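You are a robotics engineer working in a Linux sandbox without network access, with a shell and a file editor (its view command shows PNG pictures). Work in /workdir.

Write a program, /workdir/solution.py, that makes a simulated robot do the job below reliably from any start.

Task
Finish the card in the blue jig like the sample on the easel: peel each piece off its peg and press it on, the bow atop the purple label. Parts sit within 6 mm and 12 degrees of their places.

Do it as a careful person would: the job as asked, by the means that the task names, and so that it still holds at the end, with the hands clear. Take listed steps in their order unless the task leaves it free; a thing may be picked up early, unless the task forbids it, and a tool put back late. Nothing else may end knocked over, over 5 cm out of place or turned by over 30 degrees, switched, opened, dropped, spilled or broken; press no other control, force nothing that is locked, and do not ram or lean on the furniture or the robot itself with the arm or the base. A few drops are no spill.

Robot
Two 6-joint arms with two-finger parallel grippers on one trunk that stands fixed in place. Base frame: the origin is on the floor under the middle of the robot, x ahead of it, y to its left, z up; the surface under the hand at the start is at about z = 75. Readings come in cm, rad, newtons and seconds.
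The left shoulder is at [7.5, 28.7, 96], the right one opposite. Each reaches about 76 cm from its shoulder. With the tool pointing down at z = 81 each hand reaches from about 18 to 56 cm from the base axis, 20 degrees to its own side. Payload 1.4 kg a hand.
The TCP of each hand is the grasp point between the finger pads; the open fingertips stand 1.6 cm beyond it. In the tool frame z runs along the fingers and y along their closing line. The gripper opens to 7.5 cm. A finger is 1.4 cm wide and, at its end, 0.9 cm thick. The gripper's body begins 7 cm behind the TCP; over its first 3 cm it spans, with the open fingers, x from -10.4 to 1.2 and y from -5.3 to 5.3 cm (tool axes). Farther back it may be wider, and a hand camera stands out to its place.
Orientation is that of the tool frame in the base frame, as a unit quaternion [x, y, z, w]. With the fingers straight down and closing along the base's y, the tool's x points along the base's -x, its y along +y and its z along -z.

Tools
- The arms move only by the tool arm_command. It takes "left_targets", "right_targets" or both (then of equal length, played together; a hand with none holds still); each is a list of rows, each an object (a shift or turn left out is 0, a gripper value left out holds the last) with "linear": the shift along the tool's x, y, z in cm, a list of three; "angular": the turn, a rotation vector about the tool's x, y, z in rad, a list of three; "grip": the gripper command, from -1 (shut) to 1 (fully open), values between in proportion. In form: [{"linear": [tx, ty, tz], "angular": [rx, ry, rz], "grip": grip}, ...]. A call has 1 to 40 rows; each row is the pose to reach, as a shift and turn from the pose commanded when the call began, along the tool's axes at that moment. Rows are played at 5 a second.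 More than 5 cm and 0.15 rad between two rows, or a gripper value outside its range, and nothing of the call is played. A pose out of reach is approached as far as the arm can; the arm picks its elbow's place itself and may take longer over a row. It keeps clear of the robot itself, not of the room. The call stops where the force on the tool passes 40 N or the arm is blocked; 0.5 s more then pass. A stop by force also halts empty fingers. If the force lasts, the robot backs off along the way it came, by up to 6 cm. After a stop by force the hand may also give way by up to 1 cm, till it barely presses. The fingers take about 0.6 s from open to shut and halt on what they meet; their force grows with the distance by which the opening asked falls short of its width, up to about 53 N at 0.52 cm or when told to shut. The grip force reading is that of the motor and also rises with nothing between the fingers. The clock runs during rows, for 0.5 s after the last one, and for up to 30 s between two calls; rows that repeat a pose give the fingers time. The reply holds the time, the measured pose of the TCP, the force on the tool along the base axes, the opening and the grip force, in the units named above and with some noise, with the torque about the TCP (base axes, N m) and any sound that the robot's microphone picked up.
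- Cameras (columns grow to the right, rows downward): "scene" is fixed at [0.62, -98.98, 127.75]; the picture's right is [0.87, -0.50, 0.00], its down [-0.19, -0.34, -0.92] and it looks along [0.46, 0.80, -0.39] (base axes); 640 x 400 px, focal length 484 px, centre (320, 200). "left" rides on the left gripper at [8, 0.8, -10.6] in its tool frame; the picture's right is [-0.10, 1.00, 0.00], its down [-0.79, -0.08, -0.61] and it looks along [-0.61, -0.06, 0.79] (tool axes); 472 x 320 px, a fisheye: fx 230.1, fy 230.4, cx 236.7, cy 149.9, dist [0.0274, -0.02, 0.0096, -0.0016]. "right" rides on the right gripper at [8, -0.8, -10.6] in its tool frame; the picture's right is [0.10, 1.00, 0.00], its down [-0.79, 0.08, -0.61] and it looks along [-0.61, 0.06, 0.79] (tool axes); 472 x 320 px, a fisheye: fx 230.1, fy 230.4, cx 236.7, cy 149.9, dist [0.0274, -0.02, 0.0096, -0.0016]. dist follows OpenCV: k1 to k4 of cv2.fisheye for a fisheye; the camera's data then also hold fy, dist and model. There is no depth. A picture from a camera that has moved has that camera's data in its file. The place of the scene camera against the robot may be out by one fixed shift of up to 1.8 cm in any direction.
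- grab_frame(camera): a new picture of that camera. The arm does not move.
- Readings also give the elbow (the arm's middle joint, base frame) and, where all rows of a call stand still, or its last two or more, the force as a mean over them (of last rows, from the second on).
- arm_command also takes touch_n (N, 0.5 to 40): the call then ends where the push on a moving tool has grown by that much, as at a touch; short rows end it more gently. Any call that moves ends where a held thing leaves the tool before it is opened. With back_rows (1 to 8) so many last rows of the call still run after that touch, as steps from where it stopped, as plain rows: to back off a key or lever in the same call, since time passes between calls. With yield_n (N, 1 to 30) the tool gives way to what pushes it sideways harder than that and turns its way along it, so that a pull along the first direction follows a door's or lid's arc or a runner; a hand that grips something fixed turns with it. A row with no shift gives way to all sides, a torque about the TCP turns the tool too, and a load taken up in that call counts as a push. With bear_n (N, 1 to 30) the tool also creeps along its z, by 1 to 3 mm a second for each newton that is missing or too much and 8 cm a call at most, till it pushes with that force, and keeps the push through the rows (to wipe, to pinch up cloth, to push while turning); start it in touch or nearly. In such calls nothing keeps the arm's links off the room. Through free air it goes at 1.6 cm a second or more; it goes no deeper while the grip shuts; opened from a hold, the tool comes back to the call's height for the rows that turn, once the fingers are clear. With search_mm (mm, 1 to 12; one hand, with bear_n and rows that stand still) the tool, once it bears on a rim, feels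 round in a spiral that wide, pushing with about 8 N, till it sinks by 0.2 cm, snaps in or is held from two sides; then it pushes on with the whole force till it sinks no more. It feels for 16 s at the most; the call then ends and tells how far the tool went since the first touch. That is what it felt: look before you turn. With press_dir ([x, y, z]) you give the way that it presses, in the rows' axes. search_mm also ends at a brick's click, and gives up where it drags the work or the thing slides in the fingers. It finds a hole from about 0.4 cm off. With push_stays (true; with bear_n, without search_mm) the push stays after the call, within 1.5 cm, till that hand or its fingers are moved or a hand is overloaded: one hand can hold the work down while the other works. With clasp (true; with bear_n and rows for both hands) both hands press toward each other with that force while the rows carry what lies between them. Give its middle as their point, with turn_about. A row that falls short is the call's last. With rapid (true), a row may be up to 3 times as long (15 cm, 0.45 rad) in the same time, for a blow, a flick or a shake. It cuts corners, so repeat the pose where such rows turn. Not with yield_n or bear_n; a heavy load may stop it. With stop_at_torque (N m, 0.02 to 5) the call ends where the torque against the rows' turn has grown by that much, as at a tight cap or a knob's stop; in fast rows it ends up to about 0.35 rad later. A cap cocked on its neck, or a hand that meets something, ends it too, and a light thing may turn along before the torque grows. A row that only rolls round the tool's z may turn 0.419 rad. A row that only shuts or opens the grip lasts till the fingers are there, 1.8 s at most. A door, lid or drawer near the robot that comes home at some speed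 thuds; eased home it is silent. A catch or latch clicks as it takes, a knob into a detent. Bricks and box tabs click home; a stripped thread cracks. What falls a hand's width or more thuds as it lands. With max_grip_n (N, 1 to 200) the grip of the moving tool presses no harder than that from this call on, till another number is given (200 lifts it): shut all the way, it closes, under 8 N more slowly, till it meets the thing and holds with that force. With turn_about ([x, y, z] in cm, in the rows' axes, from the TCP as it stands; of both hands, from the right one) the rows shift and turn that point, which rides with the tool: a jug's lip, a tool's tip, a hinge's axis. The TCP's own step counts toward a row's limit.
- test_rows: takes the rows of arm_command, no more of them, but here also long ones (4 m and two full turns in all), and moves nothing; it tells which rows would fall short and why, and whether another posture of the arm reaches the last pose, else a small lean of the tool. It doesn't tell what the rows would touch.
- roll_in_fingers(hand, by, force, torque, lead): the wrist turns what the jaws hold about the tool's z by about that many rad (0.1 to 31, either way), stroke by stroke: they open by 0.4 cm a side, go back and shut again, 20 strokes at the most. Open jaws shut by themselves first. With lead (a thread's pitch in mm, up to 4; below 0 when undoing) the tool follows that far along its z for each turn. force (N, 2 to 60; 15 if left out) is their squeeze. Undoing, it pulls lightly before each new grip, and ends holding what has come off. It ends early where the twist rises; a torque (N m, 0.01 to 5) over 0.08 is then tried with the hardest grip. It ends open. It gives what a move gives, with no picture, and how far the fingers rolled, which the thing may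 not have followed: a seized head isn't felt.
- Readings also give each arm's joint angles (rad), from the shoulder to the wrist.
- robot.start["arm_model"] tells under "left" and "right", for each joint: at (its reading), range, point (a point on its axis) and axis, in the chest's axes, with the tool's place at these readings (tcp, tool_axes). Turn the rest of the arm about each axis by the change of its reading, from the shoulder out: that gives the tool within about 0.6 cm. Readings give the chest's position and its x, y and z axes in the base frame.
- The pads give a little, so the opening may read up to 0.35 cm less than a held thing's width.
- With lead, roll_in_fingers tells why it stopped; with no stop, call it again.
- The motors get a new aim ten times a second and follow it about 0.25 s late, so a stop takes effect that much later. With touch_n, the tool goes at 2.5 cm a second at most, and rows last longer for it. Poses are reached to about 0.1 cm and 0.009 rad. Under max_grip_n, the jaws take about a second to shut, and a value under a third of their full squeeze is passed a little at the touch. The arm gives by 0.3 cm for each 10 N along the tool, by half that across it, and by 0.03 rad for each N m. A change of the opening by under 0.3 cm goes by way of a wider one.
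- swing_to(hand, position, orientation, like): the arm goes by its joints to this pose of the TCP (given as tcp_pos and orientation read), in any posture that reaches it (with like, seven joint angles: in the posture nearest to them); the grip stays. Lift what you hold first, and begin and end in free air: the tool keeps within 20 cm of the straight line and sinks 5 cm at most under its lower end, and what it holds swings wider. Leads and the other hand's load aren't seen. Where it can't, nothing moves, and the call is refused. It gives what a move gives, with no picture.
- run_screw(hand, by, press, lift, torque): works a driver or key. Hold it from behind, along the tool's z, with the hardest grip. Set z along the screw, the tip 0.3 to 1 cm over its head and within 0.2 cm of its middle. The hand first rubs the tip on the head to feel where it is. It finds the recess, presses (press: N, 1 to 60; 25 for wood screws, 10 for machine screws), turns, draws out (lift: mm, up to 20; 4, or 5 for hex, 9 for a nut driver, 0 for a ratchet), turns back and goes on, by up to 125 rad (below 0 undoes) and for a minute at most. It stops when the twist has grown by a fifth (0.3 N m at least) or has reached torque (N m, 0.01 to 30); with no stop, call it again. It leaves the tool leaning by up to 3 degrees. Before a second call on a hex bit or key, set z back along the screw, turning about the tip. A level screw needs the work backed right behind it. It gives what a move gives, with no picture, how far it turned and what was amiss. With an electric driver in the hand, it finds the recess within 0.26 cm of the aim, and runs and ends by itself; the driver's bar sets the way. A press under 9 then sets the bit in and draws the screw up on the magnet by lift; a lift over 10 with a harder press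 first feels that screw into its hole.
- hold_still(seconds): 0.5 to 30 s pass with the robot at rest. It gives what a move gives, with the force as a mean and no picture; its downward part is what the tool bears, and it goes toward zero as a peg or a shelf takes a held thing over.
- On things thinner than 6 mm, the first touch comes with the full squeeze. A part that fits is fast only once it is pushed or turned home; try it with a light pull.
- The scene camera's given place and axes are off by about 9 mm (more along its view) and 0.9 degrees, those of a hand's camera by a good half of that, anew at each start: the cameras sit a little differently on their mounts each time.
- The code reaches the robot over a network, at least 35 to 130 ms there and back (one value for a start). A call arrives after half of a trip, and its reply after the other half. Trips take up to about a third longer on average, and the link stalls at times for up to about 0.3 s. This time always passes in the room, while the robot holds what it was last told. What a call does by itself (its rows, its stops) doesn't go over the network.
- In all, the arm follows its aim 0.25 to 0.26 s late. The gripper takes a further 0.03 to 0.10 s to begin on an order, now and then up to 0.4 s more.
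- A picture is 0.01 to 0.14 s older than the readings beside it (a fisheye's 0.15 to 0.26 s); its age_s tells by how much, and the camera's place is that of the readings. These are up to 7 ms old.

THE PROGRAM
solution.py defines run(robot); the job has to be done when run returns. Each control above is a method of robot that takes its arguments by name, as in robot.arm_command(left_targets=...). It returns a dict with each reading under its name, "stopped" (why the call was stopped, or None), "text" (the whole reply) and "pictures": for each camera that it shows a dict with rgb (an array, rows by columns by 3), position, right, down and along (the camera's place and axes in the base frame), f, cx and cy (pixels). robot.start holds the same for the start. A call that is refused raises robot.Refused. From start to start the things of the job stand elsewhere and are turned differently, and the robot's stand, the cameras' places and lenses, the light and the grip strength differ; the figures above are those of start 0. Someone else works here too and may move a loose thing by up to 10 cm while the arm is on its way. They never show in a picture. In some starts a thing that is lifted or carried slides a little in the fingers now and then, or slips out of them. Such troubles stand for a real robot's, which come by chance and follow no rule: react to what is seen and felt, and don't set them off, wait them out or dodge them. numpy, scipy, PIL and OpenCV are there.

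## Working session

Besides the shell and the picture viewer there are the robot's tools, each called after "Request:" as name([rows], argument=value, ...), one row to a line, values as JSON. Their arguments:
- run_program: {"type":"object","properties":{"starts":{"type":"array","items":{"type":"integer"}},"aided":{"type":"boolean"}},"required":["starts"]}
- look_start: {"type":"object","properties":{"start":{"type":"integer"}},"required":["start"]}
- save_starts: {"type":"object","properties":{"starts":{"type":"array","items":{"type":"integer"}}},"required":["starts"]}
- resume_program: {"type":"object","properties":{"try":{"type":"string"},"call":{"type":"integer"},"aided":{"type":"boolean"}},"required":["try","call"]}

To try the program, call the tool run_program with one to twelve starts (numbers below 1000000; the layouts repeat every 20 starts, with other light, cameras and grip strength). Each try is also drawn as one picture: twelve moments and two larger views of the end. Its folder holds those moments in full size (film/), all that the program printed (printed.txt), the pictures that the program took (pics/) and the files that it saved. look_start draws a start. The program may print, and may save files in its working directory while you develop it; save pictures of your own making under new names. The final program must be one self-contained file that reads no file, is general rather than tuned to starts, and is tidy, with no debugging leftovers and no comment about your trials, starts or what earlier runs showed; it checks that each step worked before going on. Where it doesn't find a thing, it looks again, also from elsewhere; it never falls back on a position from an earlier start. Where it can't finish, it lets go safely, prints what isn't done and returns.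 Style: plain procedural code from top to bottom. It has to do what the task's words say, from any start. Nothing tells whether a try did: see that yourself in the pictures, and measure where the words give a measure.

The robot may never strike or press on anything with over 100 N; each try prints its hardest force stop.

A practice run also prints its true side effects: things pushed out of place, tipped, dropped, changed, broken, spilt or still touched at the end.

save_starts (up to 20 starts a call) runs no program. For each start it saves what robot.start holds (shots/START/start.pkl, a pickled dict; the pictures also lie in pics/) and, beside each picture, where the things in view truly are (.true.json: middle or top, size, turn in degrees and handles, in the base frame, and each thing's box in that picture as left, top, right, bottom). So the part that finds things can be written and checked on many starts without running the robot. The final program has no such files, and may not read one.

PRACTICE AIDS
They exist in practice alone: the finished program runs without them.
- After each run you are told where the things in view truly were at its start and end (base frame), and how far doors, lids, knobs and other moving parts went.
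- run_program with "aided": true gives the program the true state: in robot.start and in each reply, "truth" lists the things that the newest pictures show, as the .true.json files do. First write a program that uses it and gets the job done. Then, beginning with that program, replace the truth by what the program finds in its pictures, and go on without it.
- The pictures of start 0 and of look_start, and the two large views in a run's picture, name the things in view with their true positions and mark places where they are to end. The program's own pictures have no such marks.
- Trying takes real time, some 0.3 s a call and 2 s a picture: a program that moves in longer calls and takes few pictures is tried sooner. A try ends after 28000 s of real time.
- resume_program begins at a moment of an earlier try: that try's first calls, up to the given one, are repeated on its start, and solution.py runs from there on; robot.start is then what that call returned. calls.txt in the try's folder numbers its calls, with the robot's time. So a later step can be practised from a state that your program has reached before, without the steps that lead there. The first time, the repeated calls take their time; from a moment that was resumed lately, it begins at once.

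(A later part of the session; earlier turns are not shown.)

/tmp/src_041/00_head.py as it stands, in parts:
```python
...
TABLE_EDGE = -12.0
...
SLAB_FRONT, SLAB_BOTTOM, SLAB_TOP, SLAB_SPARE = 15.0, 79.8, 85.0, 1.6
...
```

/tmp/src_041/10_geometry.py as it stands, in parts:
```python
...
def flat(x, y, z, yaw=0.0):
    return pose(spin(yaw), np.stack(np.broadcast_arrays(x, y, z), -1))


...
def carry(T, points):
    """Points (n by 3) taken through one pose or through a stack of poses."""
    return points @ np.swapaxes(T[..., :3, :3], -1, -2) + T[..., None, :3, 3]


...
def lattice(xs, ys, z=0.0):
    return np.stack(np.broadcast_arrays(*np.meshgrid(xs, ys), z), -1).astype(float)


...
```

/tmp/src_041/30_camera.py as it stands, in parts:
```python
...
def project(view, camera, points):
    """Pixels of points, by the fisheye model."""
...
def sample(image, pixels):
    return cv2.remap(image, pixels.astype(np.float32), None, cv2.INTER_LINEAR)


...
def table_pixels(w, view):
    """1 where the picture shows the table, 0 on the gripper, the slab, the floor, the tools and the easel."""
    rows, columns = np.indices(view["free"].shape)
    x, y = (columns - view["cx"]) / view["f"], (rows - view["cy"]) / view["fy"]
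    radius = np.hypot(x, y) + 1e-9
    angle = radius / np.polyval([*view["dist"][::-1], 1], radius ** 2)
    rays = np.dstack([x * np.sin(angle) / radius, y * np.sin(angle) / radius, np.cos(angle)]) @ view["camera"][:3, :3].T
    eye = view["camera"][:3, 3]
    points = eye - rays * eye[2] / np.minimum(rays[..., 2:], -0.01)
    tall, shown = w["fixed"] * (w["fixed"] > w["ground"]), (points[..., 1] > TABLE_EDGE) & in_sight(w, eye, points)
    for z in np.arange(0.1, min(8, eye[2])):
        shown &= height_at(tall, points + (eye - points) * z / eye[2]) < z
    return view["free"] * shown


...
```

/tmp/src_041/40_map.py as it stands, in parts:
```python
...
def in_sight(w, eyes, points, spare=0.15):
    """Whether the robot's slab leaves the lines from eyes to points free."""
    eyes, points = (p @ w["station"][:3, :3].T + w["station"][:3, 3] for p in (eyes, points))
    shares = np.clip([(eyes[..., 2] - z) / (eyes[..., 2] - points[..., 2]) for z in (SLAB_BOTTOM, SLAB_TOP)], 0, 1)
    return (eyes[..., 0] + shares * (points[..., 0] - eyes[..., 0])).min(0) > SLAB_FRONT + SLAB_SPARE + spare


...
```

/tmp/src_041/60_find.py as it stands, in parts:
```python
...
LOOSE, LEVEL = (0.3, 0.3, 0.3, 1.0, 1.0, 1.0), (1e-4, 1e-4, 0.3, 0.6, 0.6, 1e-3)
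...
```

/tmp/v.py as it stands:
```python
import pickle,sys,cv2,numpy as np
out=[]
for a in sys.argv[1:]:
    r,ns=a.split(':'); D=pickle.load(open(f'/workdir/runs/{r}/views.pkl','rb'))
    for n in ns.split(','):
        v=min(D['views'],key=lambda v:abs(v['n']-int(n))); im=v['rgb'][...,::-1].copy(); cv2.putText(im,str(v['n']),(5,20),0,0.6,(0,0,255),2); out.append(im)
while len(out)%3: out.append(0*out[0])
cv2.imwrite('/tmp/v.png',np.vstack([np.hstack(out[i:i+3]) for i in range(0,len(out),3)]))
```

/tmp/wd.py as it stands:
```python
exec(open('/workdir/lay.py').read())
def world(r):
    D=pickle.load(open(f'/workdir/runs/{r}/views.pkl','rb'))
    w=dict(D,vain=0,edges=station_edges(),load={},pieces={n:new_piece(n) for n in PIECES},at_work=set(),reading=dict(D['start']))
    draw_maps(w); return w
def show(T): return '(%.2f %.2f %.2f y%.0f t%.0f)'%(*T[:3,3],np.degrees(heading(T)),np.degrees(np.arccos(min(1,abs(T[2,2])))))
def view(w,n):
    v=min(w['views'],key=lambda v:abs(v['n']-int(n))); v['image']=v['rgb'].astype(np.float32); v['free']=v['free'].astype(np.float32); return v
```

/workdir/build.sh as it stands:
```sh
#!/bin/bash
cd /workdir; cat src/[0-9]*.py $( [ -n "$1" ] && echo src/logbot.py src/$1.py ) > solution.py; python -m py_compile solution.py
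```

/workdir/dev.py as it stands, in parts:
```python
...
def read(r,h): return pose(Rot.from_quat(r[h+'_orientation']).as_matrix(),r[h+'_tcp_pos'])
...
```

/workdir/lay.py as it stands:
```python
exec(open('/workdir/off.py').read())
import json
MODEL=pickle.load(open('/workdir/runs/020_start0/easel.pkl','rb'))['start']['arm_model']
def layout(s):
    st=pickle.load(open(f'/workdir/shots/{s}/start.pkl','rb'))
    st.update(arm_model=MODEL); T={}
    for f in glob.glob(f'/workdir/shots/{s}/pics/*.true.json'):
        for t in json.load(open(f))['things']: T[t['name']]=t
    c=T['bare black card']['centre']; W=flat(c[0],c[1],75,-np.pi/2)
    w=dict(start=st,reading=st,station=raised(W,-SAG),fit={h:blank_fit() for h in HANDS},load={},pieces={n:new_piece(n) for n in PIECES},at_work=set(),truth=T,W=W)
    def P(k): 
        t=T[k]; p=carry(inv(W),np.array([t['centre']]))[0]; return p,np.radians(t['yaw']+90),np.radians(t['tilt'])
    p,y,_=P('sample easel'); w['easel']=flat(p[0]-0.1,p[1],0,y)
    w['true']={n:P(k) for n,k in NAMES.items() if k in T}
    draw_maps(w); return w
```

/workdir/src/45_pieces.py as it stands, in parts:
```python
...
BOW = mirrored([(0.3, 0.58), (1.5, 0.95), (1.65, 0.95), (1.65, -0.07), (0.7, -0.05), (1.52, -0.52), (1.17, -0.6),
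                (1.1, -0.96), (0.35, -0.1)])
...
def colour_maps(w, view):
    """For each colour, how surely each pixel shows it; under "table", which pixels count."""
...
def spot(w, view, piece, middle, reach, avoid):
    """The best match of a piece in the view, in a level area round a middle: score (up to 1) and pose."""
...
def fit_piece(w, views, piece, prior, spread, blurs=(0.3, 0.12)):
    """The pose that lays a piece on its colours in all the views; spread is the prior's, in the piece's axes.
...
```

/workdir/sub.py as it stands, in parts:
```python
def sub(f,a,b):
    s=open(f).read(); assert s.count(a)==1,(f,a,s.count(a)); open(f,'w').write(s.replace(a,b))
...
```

```bash
cd /workdir; for s in 17 37 57; do sed -n '14,200p' runs/047_start$s/log.txt | grep -v '  look' | cut -c1-125; done
```

```text
    #24 l n3 [-0.11  0.07  0.84] -> (16.11 -8.90 1.05 y-90 t14) F [-1  2  1] gap 5.78 0.0  
    #25 l n6 [-0.15  0.08  0.89] -> (16.07 -9.12 0.30 y-90 t15) F [ 1 -2  3] gap 5.78 0.1  
    #26 l n2 [-0.13  0.02  0.11] -> (16.10 -9.18 0.24 y-90 t14) F [1 1 5] gap 5.79 0.0  
  touch -0.01
    #27 l n2 [-0.01 -0.   -0.15] -> (16.12 -9.17 0.28 y-90 t14) F [-2  3  3] gap 5.77 0.2  
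    #28 l n2 [-0.01 -0.   -0.09] -> (16.09 -9.10 0.27 y-90 t14) F [ 3 -3  2] gap 5.77 0.1  
    #29 l n13 [1.07 0.02 0.33] -> (16.06 -9.23 0.16 y-90 t13) F [ 5 -3  4] gap 5.77 0.1  ["left hand out of reach, approached
    #30 l n7 [-0.09  0.5  -0.03] -> (15.98 -9.14 0.19 y-90 t13) F [ 2 -4  6] gap 5.78 0.0  
BOW true(16.8 -10.4 0.4 y-139 t0)
    #33 l n11 [-0.3   0.91 -0.07] -> (14.98 -9.15 0.26 y-90 t14) F [-2 -1  3] gap 5.78 0.1  
BOW true(16.3 -10.6 0.4 y-145 t0)
    #36 l n9 [-0.63  0.45 -0.06] -> (14.64 -8.76 0.23 y-89 t14) F [ 1 -5  2] gap 5.79 0.0  
BOW true(16.3 -10.7 0.4 y-143 t0)
    #39 l n9 [-0.42  0.59 -0.05] -> (14.07 -8.43 0.19 y-89 t14) F [ 1 -6  4] gap 5.79 0.0  
BOW true(16.1 -10.7 0.4 y-139 t0)
    #42 l n4 [-0.   -0.6   0.01] -> (14.18 -8.55 0.25 y-90 t14) F [-2  3  2] gap 5.82 0.0  
    #43 l n10 [ 0.86 -0.04 -3.08] -> (14.16 -8.22 2.99 y-90 t13) F [ 0  0 -2] gap 5.82 0.0  
RESULT 5.82 true(16.1 -10.7 0.4 y-139 t0)
    #46 l n24 [ -7.61  41.42 -22.18] -> (-26.57 5.52 22.72 y-90 t1) F [1 1 1] gap 5.82 0.0  
END calls 46 t 94.0 real 105
    #24 l n3 [-0.   -0.14  0.9 ] -> (16.05 -8.97 1.09 y-90 t14) F [0 1 1] gap 5.79 0.1  
    #25 l n6 [-0.23  0.02  0.91] -> (16.07 -9.09 0.26 y-90 t14) F [-1  3  6] gap 5.8 0.0  
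  touch 0.01
    #26 l n2 [ 0.05 -0.   -0.16] -> (16.08 -9.12 0.36 y-90 t14) F [1 2 3] gap 5.8 0.0  
    #27 l n2 [ 0.02 -0.   -0.08] -> (16.11 -9.10 0.37 y-90 t14) F [-2  2  1] gap 5.77 0.0  
    #28 l n13 [1.04 0.05 0.43] -> (16.17 -9.30 0.28 y-90 t14) F [ 4 -2  2] gap 5.77 0.0  ["left hand out of reach, approached
    #29 l n7 [-0.08  0.5  -0.03] -> (16.06 -9.18 0.31 y-90 t14) F [ 3 -6  1] gap 5.79 0.0  
BOW true(16.8 -10.4 0.4 y-139 t0)
    #32 l n11 [-0.26  0.88 -0.07] -> (15.11 -9.19 0.28 y-90 t14) F [ 0 -1  1] gap 5.77 0.1  
BOW true(16.3 -10.6 0.4 y-129 t0)
    #35 l n9 [-0.55  0.45 -0.18] -> (14.46 -8.55 0.27 y-90 t15) F [ 1 -3  2] gap 5.77 0.1  
BOW true(16.0 -10.7 0.4 y-112 t0)
    #38 l n5 [-0.11  0.29 -0.06] -> (14.04 -8.49 0.31 y-90 t14) F [-3  2  0] gap 5.81 0.0  
BOW true(15.9 -10.8 0.4 y-112 t0)
    #41 l n4 [-0.01 -0.6   0.  ] -> (14.30 -8.62 0.37 y-90 t14) F [ 2 -2 -1] gap 5.81 0.6  
    #42 l n9 [ 0.87 -0.02 -3.08] -> (14.40 -8.46 3.18 y-90 t13) F [ 0  0 -2] gap 5.81 0.1  
RESULT 5.81 true(15.9 -10.8 0.4 y-112 t0)
    #45 l n24 [ -7.1   41.72 -22.23] -> (-26.78 5.58 22.80 y-89 t1) F [-3 -1 -2] gap 5.81 0.1  
END calls 45 t 95.2 real 101
    #24 l n3 [-0.42  0.    0.94] -> (16.08 -9.01 1.01 y-90 t14) F [ 1 -2  0] gap 5.82 0.1  
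    #25 l n6 [-0.25  0.03  0.83] -> (16.13 -9.06 0.35 y-90 t14) F [-1  2  4] gap 5.79 0.0  
  touch 0.10
    #26 l n2 [ 0.04 -0.   -0.13] -> (16.08 -9.08 0.33 y-90 t14) F [ 2 -2  4] gap 5.78 0.1  
    #27 l n2 [ 0.04 -0.   -0.13] -> (16.12 -9.06 0.40 y-90 t14) F [ 1 -3  2] gap 5.78 0.1  
    #28 l n13 [1.07 0.05 0.46] -> (16.24 -9.44 0.30 y-90 t13) F [ 6 -2  5] gap 5.78 0.1  
    #29 l n9 [0.71 0.17 0.25] -> (16.24 -9.44 0.30 y-90 t13) F [ 6 -2  4] gap 5.78 0.0  ["left hand out of reach, approached 
    #30 l n7 [-0.09  0.5  -0.03] -> (16.19 -9.36 0.31 y-90 t13) F [ 3 -4  7] gap 5.78 0.1  
BOW true(16.8 -10.4 0.4 y-139 t0)
    #33 l n11 [-0.32  0.92 -0.1 ] -> (15.57 -9.35 0.34 y-90 t14) F [ 1 -1  6] gap 5.78 0.1  
BOW true(16.8 -10.4 0.4 y-139 t0)
    #36 l n12 [-0.58  0.81 -0.13] -> (14.48 -9.08 0.37 y-90 t14) F [ 2 -4  3] gap 5.82 1.0  
BOW true(16.2 -10.7 0.4 y-137 t0)
    #39 l n7 [-0.51  0.25 -0.08] -> (14.19 -8.77 0.35 y-90 t14) F [ 0 -5  1] gap 5.82 0.2  
BOW true(16.1 -10.8 0.4 y-135 t0)
    #42 l n4 [-0.01 -0.6   0.  ] -> (14.21 -8.86 0.41 y-90 t15) F [-2  4  3] gap 5.78 0.2  
    #43 l n9 [ 0.9   0.01 -3.07] -> (14.10 -8.56 3.13 y-90 t13) F [ 0  0 -1] gap 5.78 0.2  
RESULT 5.78 true(16.1 -10.8 0.4 y-134 t0)
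    #46 l n23 [ -7.63  41.57 -21.43] -> (-26.85 4.86 22.82 y-89 t1) F [-1  0 -1] gap 5.78 0.0  
END calls 46 t 95.5 real 100
```

```bash
cd /workdir; for s in 57 77; do grep -v '^    #' runs/040_start$s/log.txt | cut -c1-110 | tail -n +5; done; python /tmp/v.py 040_start77:24,27,30,33,36,39
```

```text
SEARCH ['bat', 'banner', 'pumpkin', 'moon', 'label', 'bow']
   look #22 l agree 274/167 (14.53 13.10 8.55 y-30 t19) rest [ 0.2   0.02  0.14  0.08  0.06 -0.07]
   fit moon (22.93 12.31 0.40 y-0 t0) [1.] [1.]
   fit bat (14.39 11.47 0.55 y130 t6) [1.] [0.95]
   fit bat (14.37 11.47 0.40 y130 t0) [1.] [0.95]
   look #26 r agree 480/232 (31.75 1.96 7.64 y-90 t29) rest [-0.1  -0.45 -0.04  0.1  -0.08 -0.04]
   fit label (27.79 -9.24 0.73 y-0 t14) [1.] [0.93]
   fit banner (35.39 9.46 0.40 y-3 t0) [0.7] [0.97]
   look #29 r agree 440/230 (3.08 -1.10 9.78 y-90 t2) rest [-0.47 -0.02  0.16  0.01 -0.15 -0.35]
   look #32 r agree 234/109 (31.96 13.56 10.18 y-90 t9) rest [ 0.27 -0.39 -0.17  0.15 -0.03  0.24]
   look #35 r agree 477/255 (19.04 0.03 8.95 y-90 t20) rest [ 0.01 -0.01 -0.01  0.1  -0.11 -0.09]
   look #38 r agree 304/139 (7.46 10.75 10.29 y-105 t0) rest [-0.16  0.01 -0.07  0.01 -0.07 -0.12]
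   look #41 r agree 185/92 (42.42 6.04 9.28 y-105 t20) rest [ 0.71 -0.45 -0.07  0.07  0.12  0.13]
   look #44 r agree 279/192 (22.29 18.62 10.77 y-30 t1) rest [-0.62  0.14 -0.05  0.19 -0.07  0.01]
   look #47 r agree 301/178 (7.86 13.07 9.42 y45 t12) rest [-0.89 -0.79 -0.   -0.   -0.01 -0.26]
   look #50 r agree 476/257 (4.08 3.48 7.96 y75 t11) rest [-0.57 -0.81  0.18 -0.07 -0.07 -0.45]
   look #53 r agree 60/29 (36.17 9.42 7.81 y30 t30) rest [ 0.05 -0.38  0.18  0.02  0.03  0.01]
  found bat (14.37 11.47 0.40 y130 t0) true(14.4 11.5 0.2 y130 t0)
  found banner (35.39 9.46 0.40 y-3 t0) true(35.4 9.5 0.2 y-3 t0)
  found pumpkin (8.49 -2.28 0.73 y-31 t16) true(8.5 -2.2 0.6 y-31 t14)
  found moon (22.93 12.31 0.40 y-0 t0) true(23.0 12.3 0.2 y113 t0)
  found label (27.79 -9.24 0.73 y-29 t14) true(27.8 -9.1 0.6 y-32 t12)
  found bow None true(16.8 -10.4 0.4 y-139 t0)
END calls 54 t 131.3 real 144
SEARCH ['bat', 'banner', 'pumpkin', 'moon', 'label', 'bow']
   look #22 l agree 229/150 (13.94 13.36 9.00 y-30 t29) rest [ 0.16  0.09  0.19  0.06  0.04 -0.08]
   fit moon (22.91 12.31 0.40 y-0 t0) [1.] [1.]
   fit bat (14.37 11.50 0.60 y130 t10) [1.] [0.95]
   fit bat (14.37 11.50 0.40 y130 t0) [1.] [0.95]
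   look #26 r agree 479/221 (32.66 1.51 8.22 y-90 t29) rest [ 0.01 -0.45 -0.1   0.1  -0.1   0.  ]
   fit label (27.78 -9.23 0.72 y-0 t14) [1.] [0.95]
   fit banner (35.38 9.31 0.80 y2 t19) [1.] [0.98]
   fit banner (35.36 9.46 0.40 y-3 t0) [1.] [0.98]
   look #29 r agree 425/217 (3.96 0.07 9.61 y-90 t10) rest [-0.39  0.05  0.16  0.06 -0.13 -0.29]
   look #32 r agree 247/114 (32.94 12.57 10.38 y-90 t10) rest [ 0.35 -0.33 -0.04  0.07  0.02  0.22]
   look #35 r agree 455/209 (19.81 -0.42 9.09 y-90 t20) rest [-0.05  0.11 -0.03  0.06 -0.11 -0.08]
   fit bow (16.73 -10.36 0.28 y-145 t0) [0.81] [0.8]
  found bat (14.37 11.50 0.40 y130 t0) true(14.4 11.5 0.2 y130 t0)
  found banner (35.36 9.46 0.40 y-3 t0) true(35.4 9.5 0.2 y-3 t0)
  found pumpkin (8.48 -2.32 0.68 y-31 t15) true(8.5 -2.2 0.6 y-31 t14)
  found moon (22.91 12.31 0.40 y-0 t0) true(23.0 12.3 0.2 y113 t0)
  found label (27.78 -9.23 0.72 y-33 t14) true(27.8 -9.1 0.6 y-32 t12)
  found bow (16.73 -10.36 0.28 y-145 t0) true(16.8 -10.4 0.4 y-139 t0)
   look #38 r agree 144/80 (14.28 -3.39 1.64 y-16 t21) rest [-0.92 -0.49 -0.17  0.25 -0.22 -0.37]
   look #41 r agree 222/106 (21.23 -4.35 2.14 y-75 t20) rest [-0.04 -0.02 -0.04  0.16 -0.19 -0.03]
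MEASURE bow try 0 False None true(16.8 -10.4 0.4 y-139 t0)  #41
END calls 42 t 104.0 real 124
```

View /tmp/v.png

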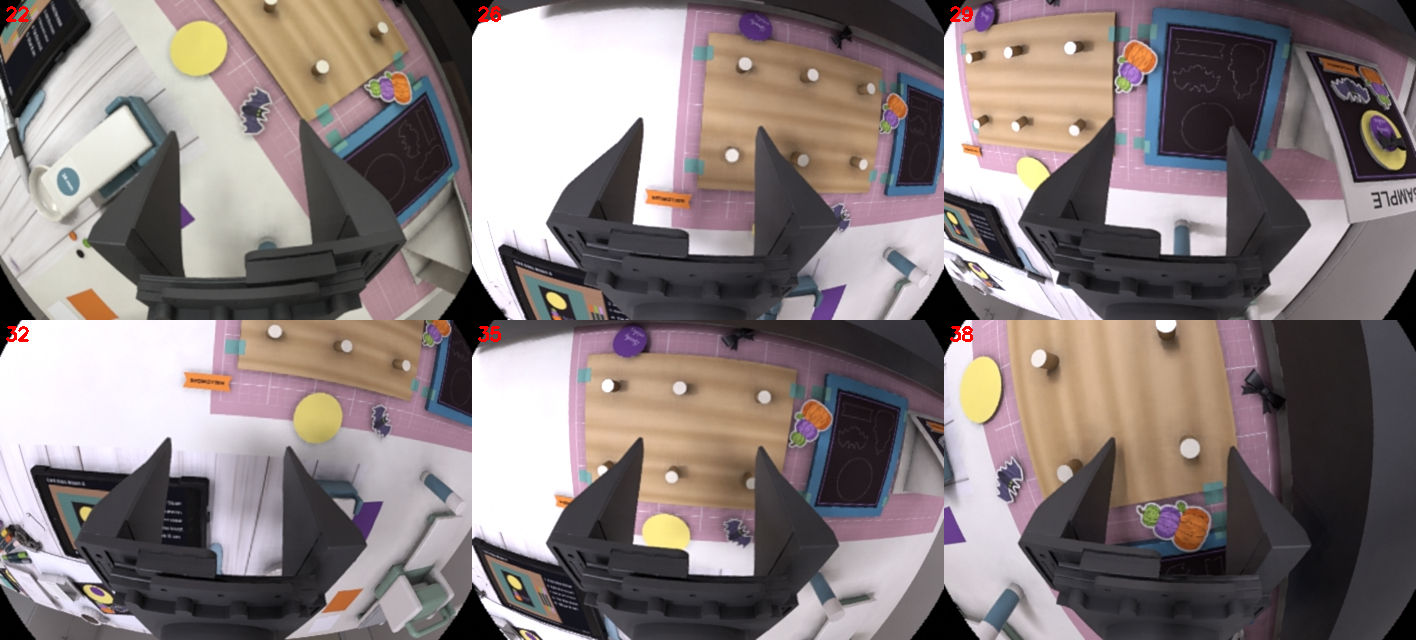

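```bash
cd /workdir; ./build.sh; cat > /tmp/z.py <<'E'
exec(open('/tmp/wd.py').read())
out=[]
T0=flat(16.8,-10.4,0.28,np.radians(-139))
for r,ns in (('040_start77',(35,38,41)),('040_start57',(26,35))):
    w=world(r); p=w['pieces']['bow']
    for n in ns:
        v=view(w,n); m=colour_maps(w,v)
        s,T=spot(w,v,p,T0[:3,3],(3,3),[])
        F,sh,ma=fit_piece(w,[v],p,T,LOOSE[:5]+(0.3,)); F2,sh2,ma2=fit_piece(w,[v],p,T0,LEVEL)
        print(r,n,v['gain'].round(2),'spot %.2f'%s,show(T),'fit',show(F),sh.round(2),ma.round(2),'from truth',show(F2),sh2.round(2),ma2.round(2))
        px=project(v,v['camera'],lattice(np.arange(13,21,0.03),np.arange(-7,-14,-0.03),0.28))
        a=np.uint8(255*(sample(v['rgb'],px)/255.)**0.6)[...,::-1]; b=np.uint8(255*np.dstack([sample(m['dark'],px),sample(m['shade'],px),0.5*(1-sample(m['table'],px))]).clip(0,1))
        o=((carry(T0,np.c_[BOW,np.zeros(len(BOW))])[:,:2]-[13,-7])/[0.03,-0.03]).astype(np.int32); a=a.copy(); cv2.polylines(a,[o],True,(0,255,0))
        out.append(np.vstack([a,b]))
cv2.imwrite('/tmp/v.png',np.hstack(out))
E
python /tmp/z.py
```

```text
040_start77 35 [0.81 0.79 0.86] spot 0.34 (16.80 -10.40 0.28 y-144 t0) fit (16.74 -10.38 0.25 y-144 t1) [0.79] [0.82] from truth (16.74 -10.37 0.28 y-144 t0) [0.78] [0.82]
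040_start77 38 [0.94 0.93 1.01] spot 0.39 (16.80 -10.40 0.28 y-144 t0) fit (16.79 -10.35 0.30 y-143 t5) [0.96] [0.73] from truth (16.78 -10.36 0.28 y-144 t0) [0.94] [0.74]
040_start77 41 [0.72 0.7  0.77] spot 0.22 (18.40 -9.60 0.28 y-168 t0) fit (18.29 -9.59 0.26 y-171 t3) [0.83] [0.68] from truth (16.77 -10.36 0.28 y-141 t0) [0.47] [0.92]
040_start57 26 [0.69 0.69 0.72] spot 0.35 (16.80 -10.40 0.28 y-144 t0) fit (16.78 -10.35 0.30 y-151 t4) [0.96] [0.74] from truth (16.83 -10.39 0.28 y-147 t0) [0.94] [0.76]
040_start57 35 [0.65 0.65 0.69] spot 0.37 (16.80 -10.40 0.28 y-144 t0) fit (16.73 -10.41 0.27 y-145 t3) [0.89] [0.77] from truth (16.74 -10.41 0.28 y-145 t0) [0.88] [0.77]
```

View /tmp/v.png

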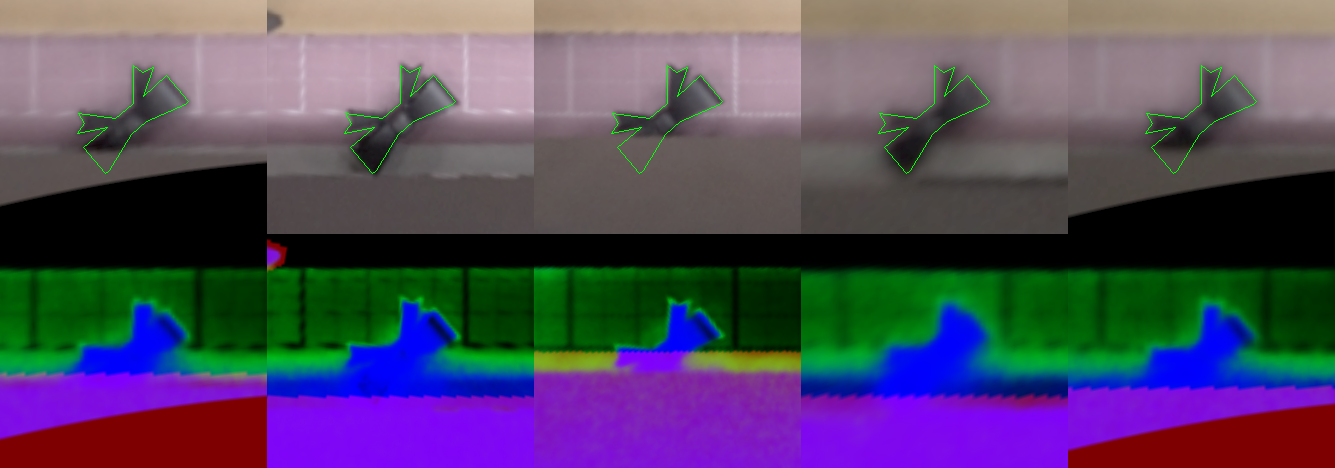

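```bash
cd /workdir; cat /tmp/reg.py; cat > /tmp/p.py <<'E'
from sub import *
sub('src/30_camera.py','''    tall, shown = w["fixed"] * (w["fixed"] > w["ground"]), (points[..., 1] > TABLE_EDGE) & in_sight(w, eye, points)
''','''    lit = carry(w["station"], points)[..., 0] > SLAB_FRONT + 0.5
    tall, shown = w["fixed"] * (w["fixed"] > w["ground"]), (points[..., 1] > TABLE_EDGE) & lit & in_sight(w, eye, points)
''')
sub('src/30_camera.py','0 on the gripper, the slab, the floor,','0 on the gripper, the slab and its shadow, the floor,')
E
PYTHONPATH=. python /tmp/p.py; ./build.sh; python /tmp/z.py
```

```text
import sys,re
exec(open('/tmp/wd.py').read())
from multiprocessing import Pool
def one(r):
    try: w=world(r)
    except Exception as e: return []
    log=open(f'/workdir/runs/{r}/log.txt').read()
    first=int(re.search(r'^(?:PICK|MEASURE).*#(\d+)',log,re.M).group(1))
    L=layout(int(r.split('start')[1])%20); out=[]
    for v0 in w['views']:
        if v0['n']>first: break
        v=view(w,v0['n']); v.pop('maps',None)
        for n in sys.argv[1].split(','):
            p=w['pieces'][n]; true=L['true'][n][0]
            w2=dict(w,pieces={k:dict(q,pose=None) for k,q in w['pieces'].items()})
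            if n=='banner': w2['pieces']['pumpkin']['pose']=flat(*L['true']['pumpkin'][0],L['true']['pumpkin'][1])
            for k,q in w2['pieces'].items():
                if k!=n and q['pose'] is None: q['refuted']=None
            T=recognise(w2,[v],w2['pieces'][n],[((20, 6, 0.7), (32, 19))],*([[],True] if 'wide' in sys.argv else []))[0]
            out.append((r,v['n'],n,'none' if T is None else 'ok' if np.linalg.norm(T[:2,3]-true[:2])<1.2 else 'WRONG',None if T is None else show(T)))
    return out
runs=[os.path.basename(d) for d in sorted(glob.glob('/workdir/runs/03[3-8]_*'))] if (os:=__import__('os')) else 0
cv2.setNumThreads(1)
with Pool(2) as P: R=sum(P.map(one,runs,1),[])
from collections import Counter
print(sorted(Counter((x[2],x[3]) for x in R).items()))
for x in R:
    if x[3]=='WRONG': print(x)
040_start77 35 [0.81 0.79 0.86] spot 0.25 (16.60 -10.20 0.28 y-156 t0) fit (16.71 -10.34 0.28 y-146 t3) [0.66] [0.91] from truth (16.75 -10.36 0.28 y-143 t0) [0.63] [0.9]
040_start77 38 [0.94 0.93 1.01] spot 0.25 (16.80 -10.20 0.28 y-144 t0) fit (16.79 -10.34 0.23 y-142 t1) [0.63] [0.91] from truth (16.79 -10.33 0.28 y-142 t0) [0.61] [0.9]
040_start77 41 [0.72 0.7  0.77] spot 0.22 (18.40 -9.60 0.28 y-168 t0) fit (18.29 -9.59 0.26 y-171 t3) [0.83] [0.68] from truth (16.77 -10.36 0.28 y-141 t0) [0.47] [0.92]
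040_start57 26 [0.69 0.69 0.72] spot 0.30 (16.80 -10.20 0.28 y-156 t0) fit (16.83 -10.28 0.35 y-151 t3) [0.82] [0.81] from truth (16.85 -10.34 0.28 y-144 t0) [0.75] [0.84]
040_start57 35 [0.65 0.65 0.69] spot 0.29 (16.60 -10.40 0.28 y-156 t0) fit (16.69 -10.40 0.28 y-148 t3) [0.78] [0.85] from truth (16.76 -10.41 0.28 y-143 t0) [0.73] [0.86]
```

```bash
cd /workdir; ls; wc -l src/*; cat build.sh; ls runs | tail -20
```

```text
__pycache__
all.pkl
build.sh
dev.py
easelL.npy
fing.py
lay.py
loc.py
mont.py
off.py
pics
runs
shots
shots.pkl
solution.py
src
start0
sub.py
tex.pkl
tr.py
up.py
v
vb.py
   70 src/00_head.py
   84 src/10_geometry.py
  175 src/20_arm.py
  218 src/30_camera.py
  118 src/40_map.py
  191 src/45_pieces.py
  117 src/50_survey.py
  116 src/60_find.py
  127 src/70_plan.py
  293 src/80_act.py
   35 src/bond.py
    6 src/collect.py
   18 src/deep.py
    1 src/dev.py
   76 src/logbot.py
   21 src/probe.py
   25 src/tilt.py
 1691 total
#!/bin/bash
cd /workdir; cat src/[0-9]*.py $( [ -n "$1" ] && echo src/logbot.py src/$1.py ) > solution.py; python -m py_compile solution.py
041_start30
041_start35
041_start36
041_start38
041_start39
042_start36
043_start36
044_start17
044_start37
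044_start57
044_start77
045_start17
045_start37
045_start57
046_start17
046_start37
046_start57
047_start17
047_start37
047_start57
```

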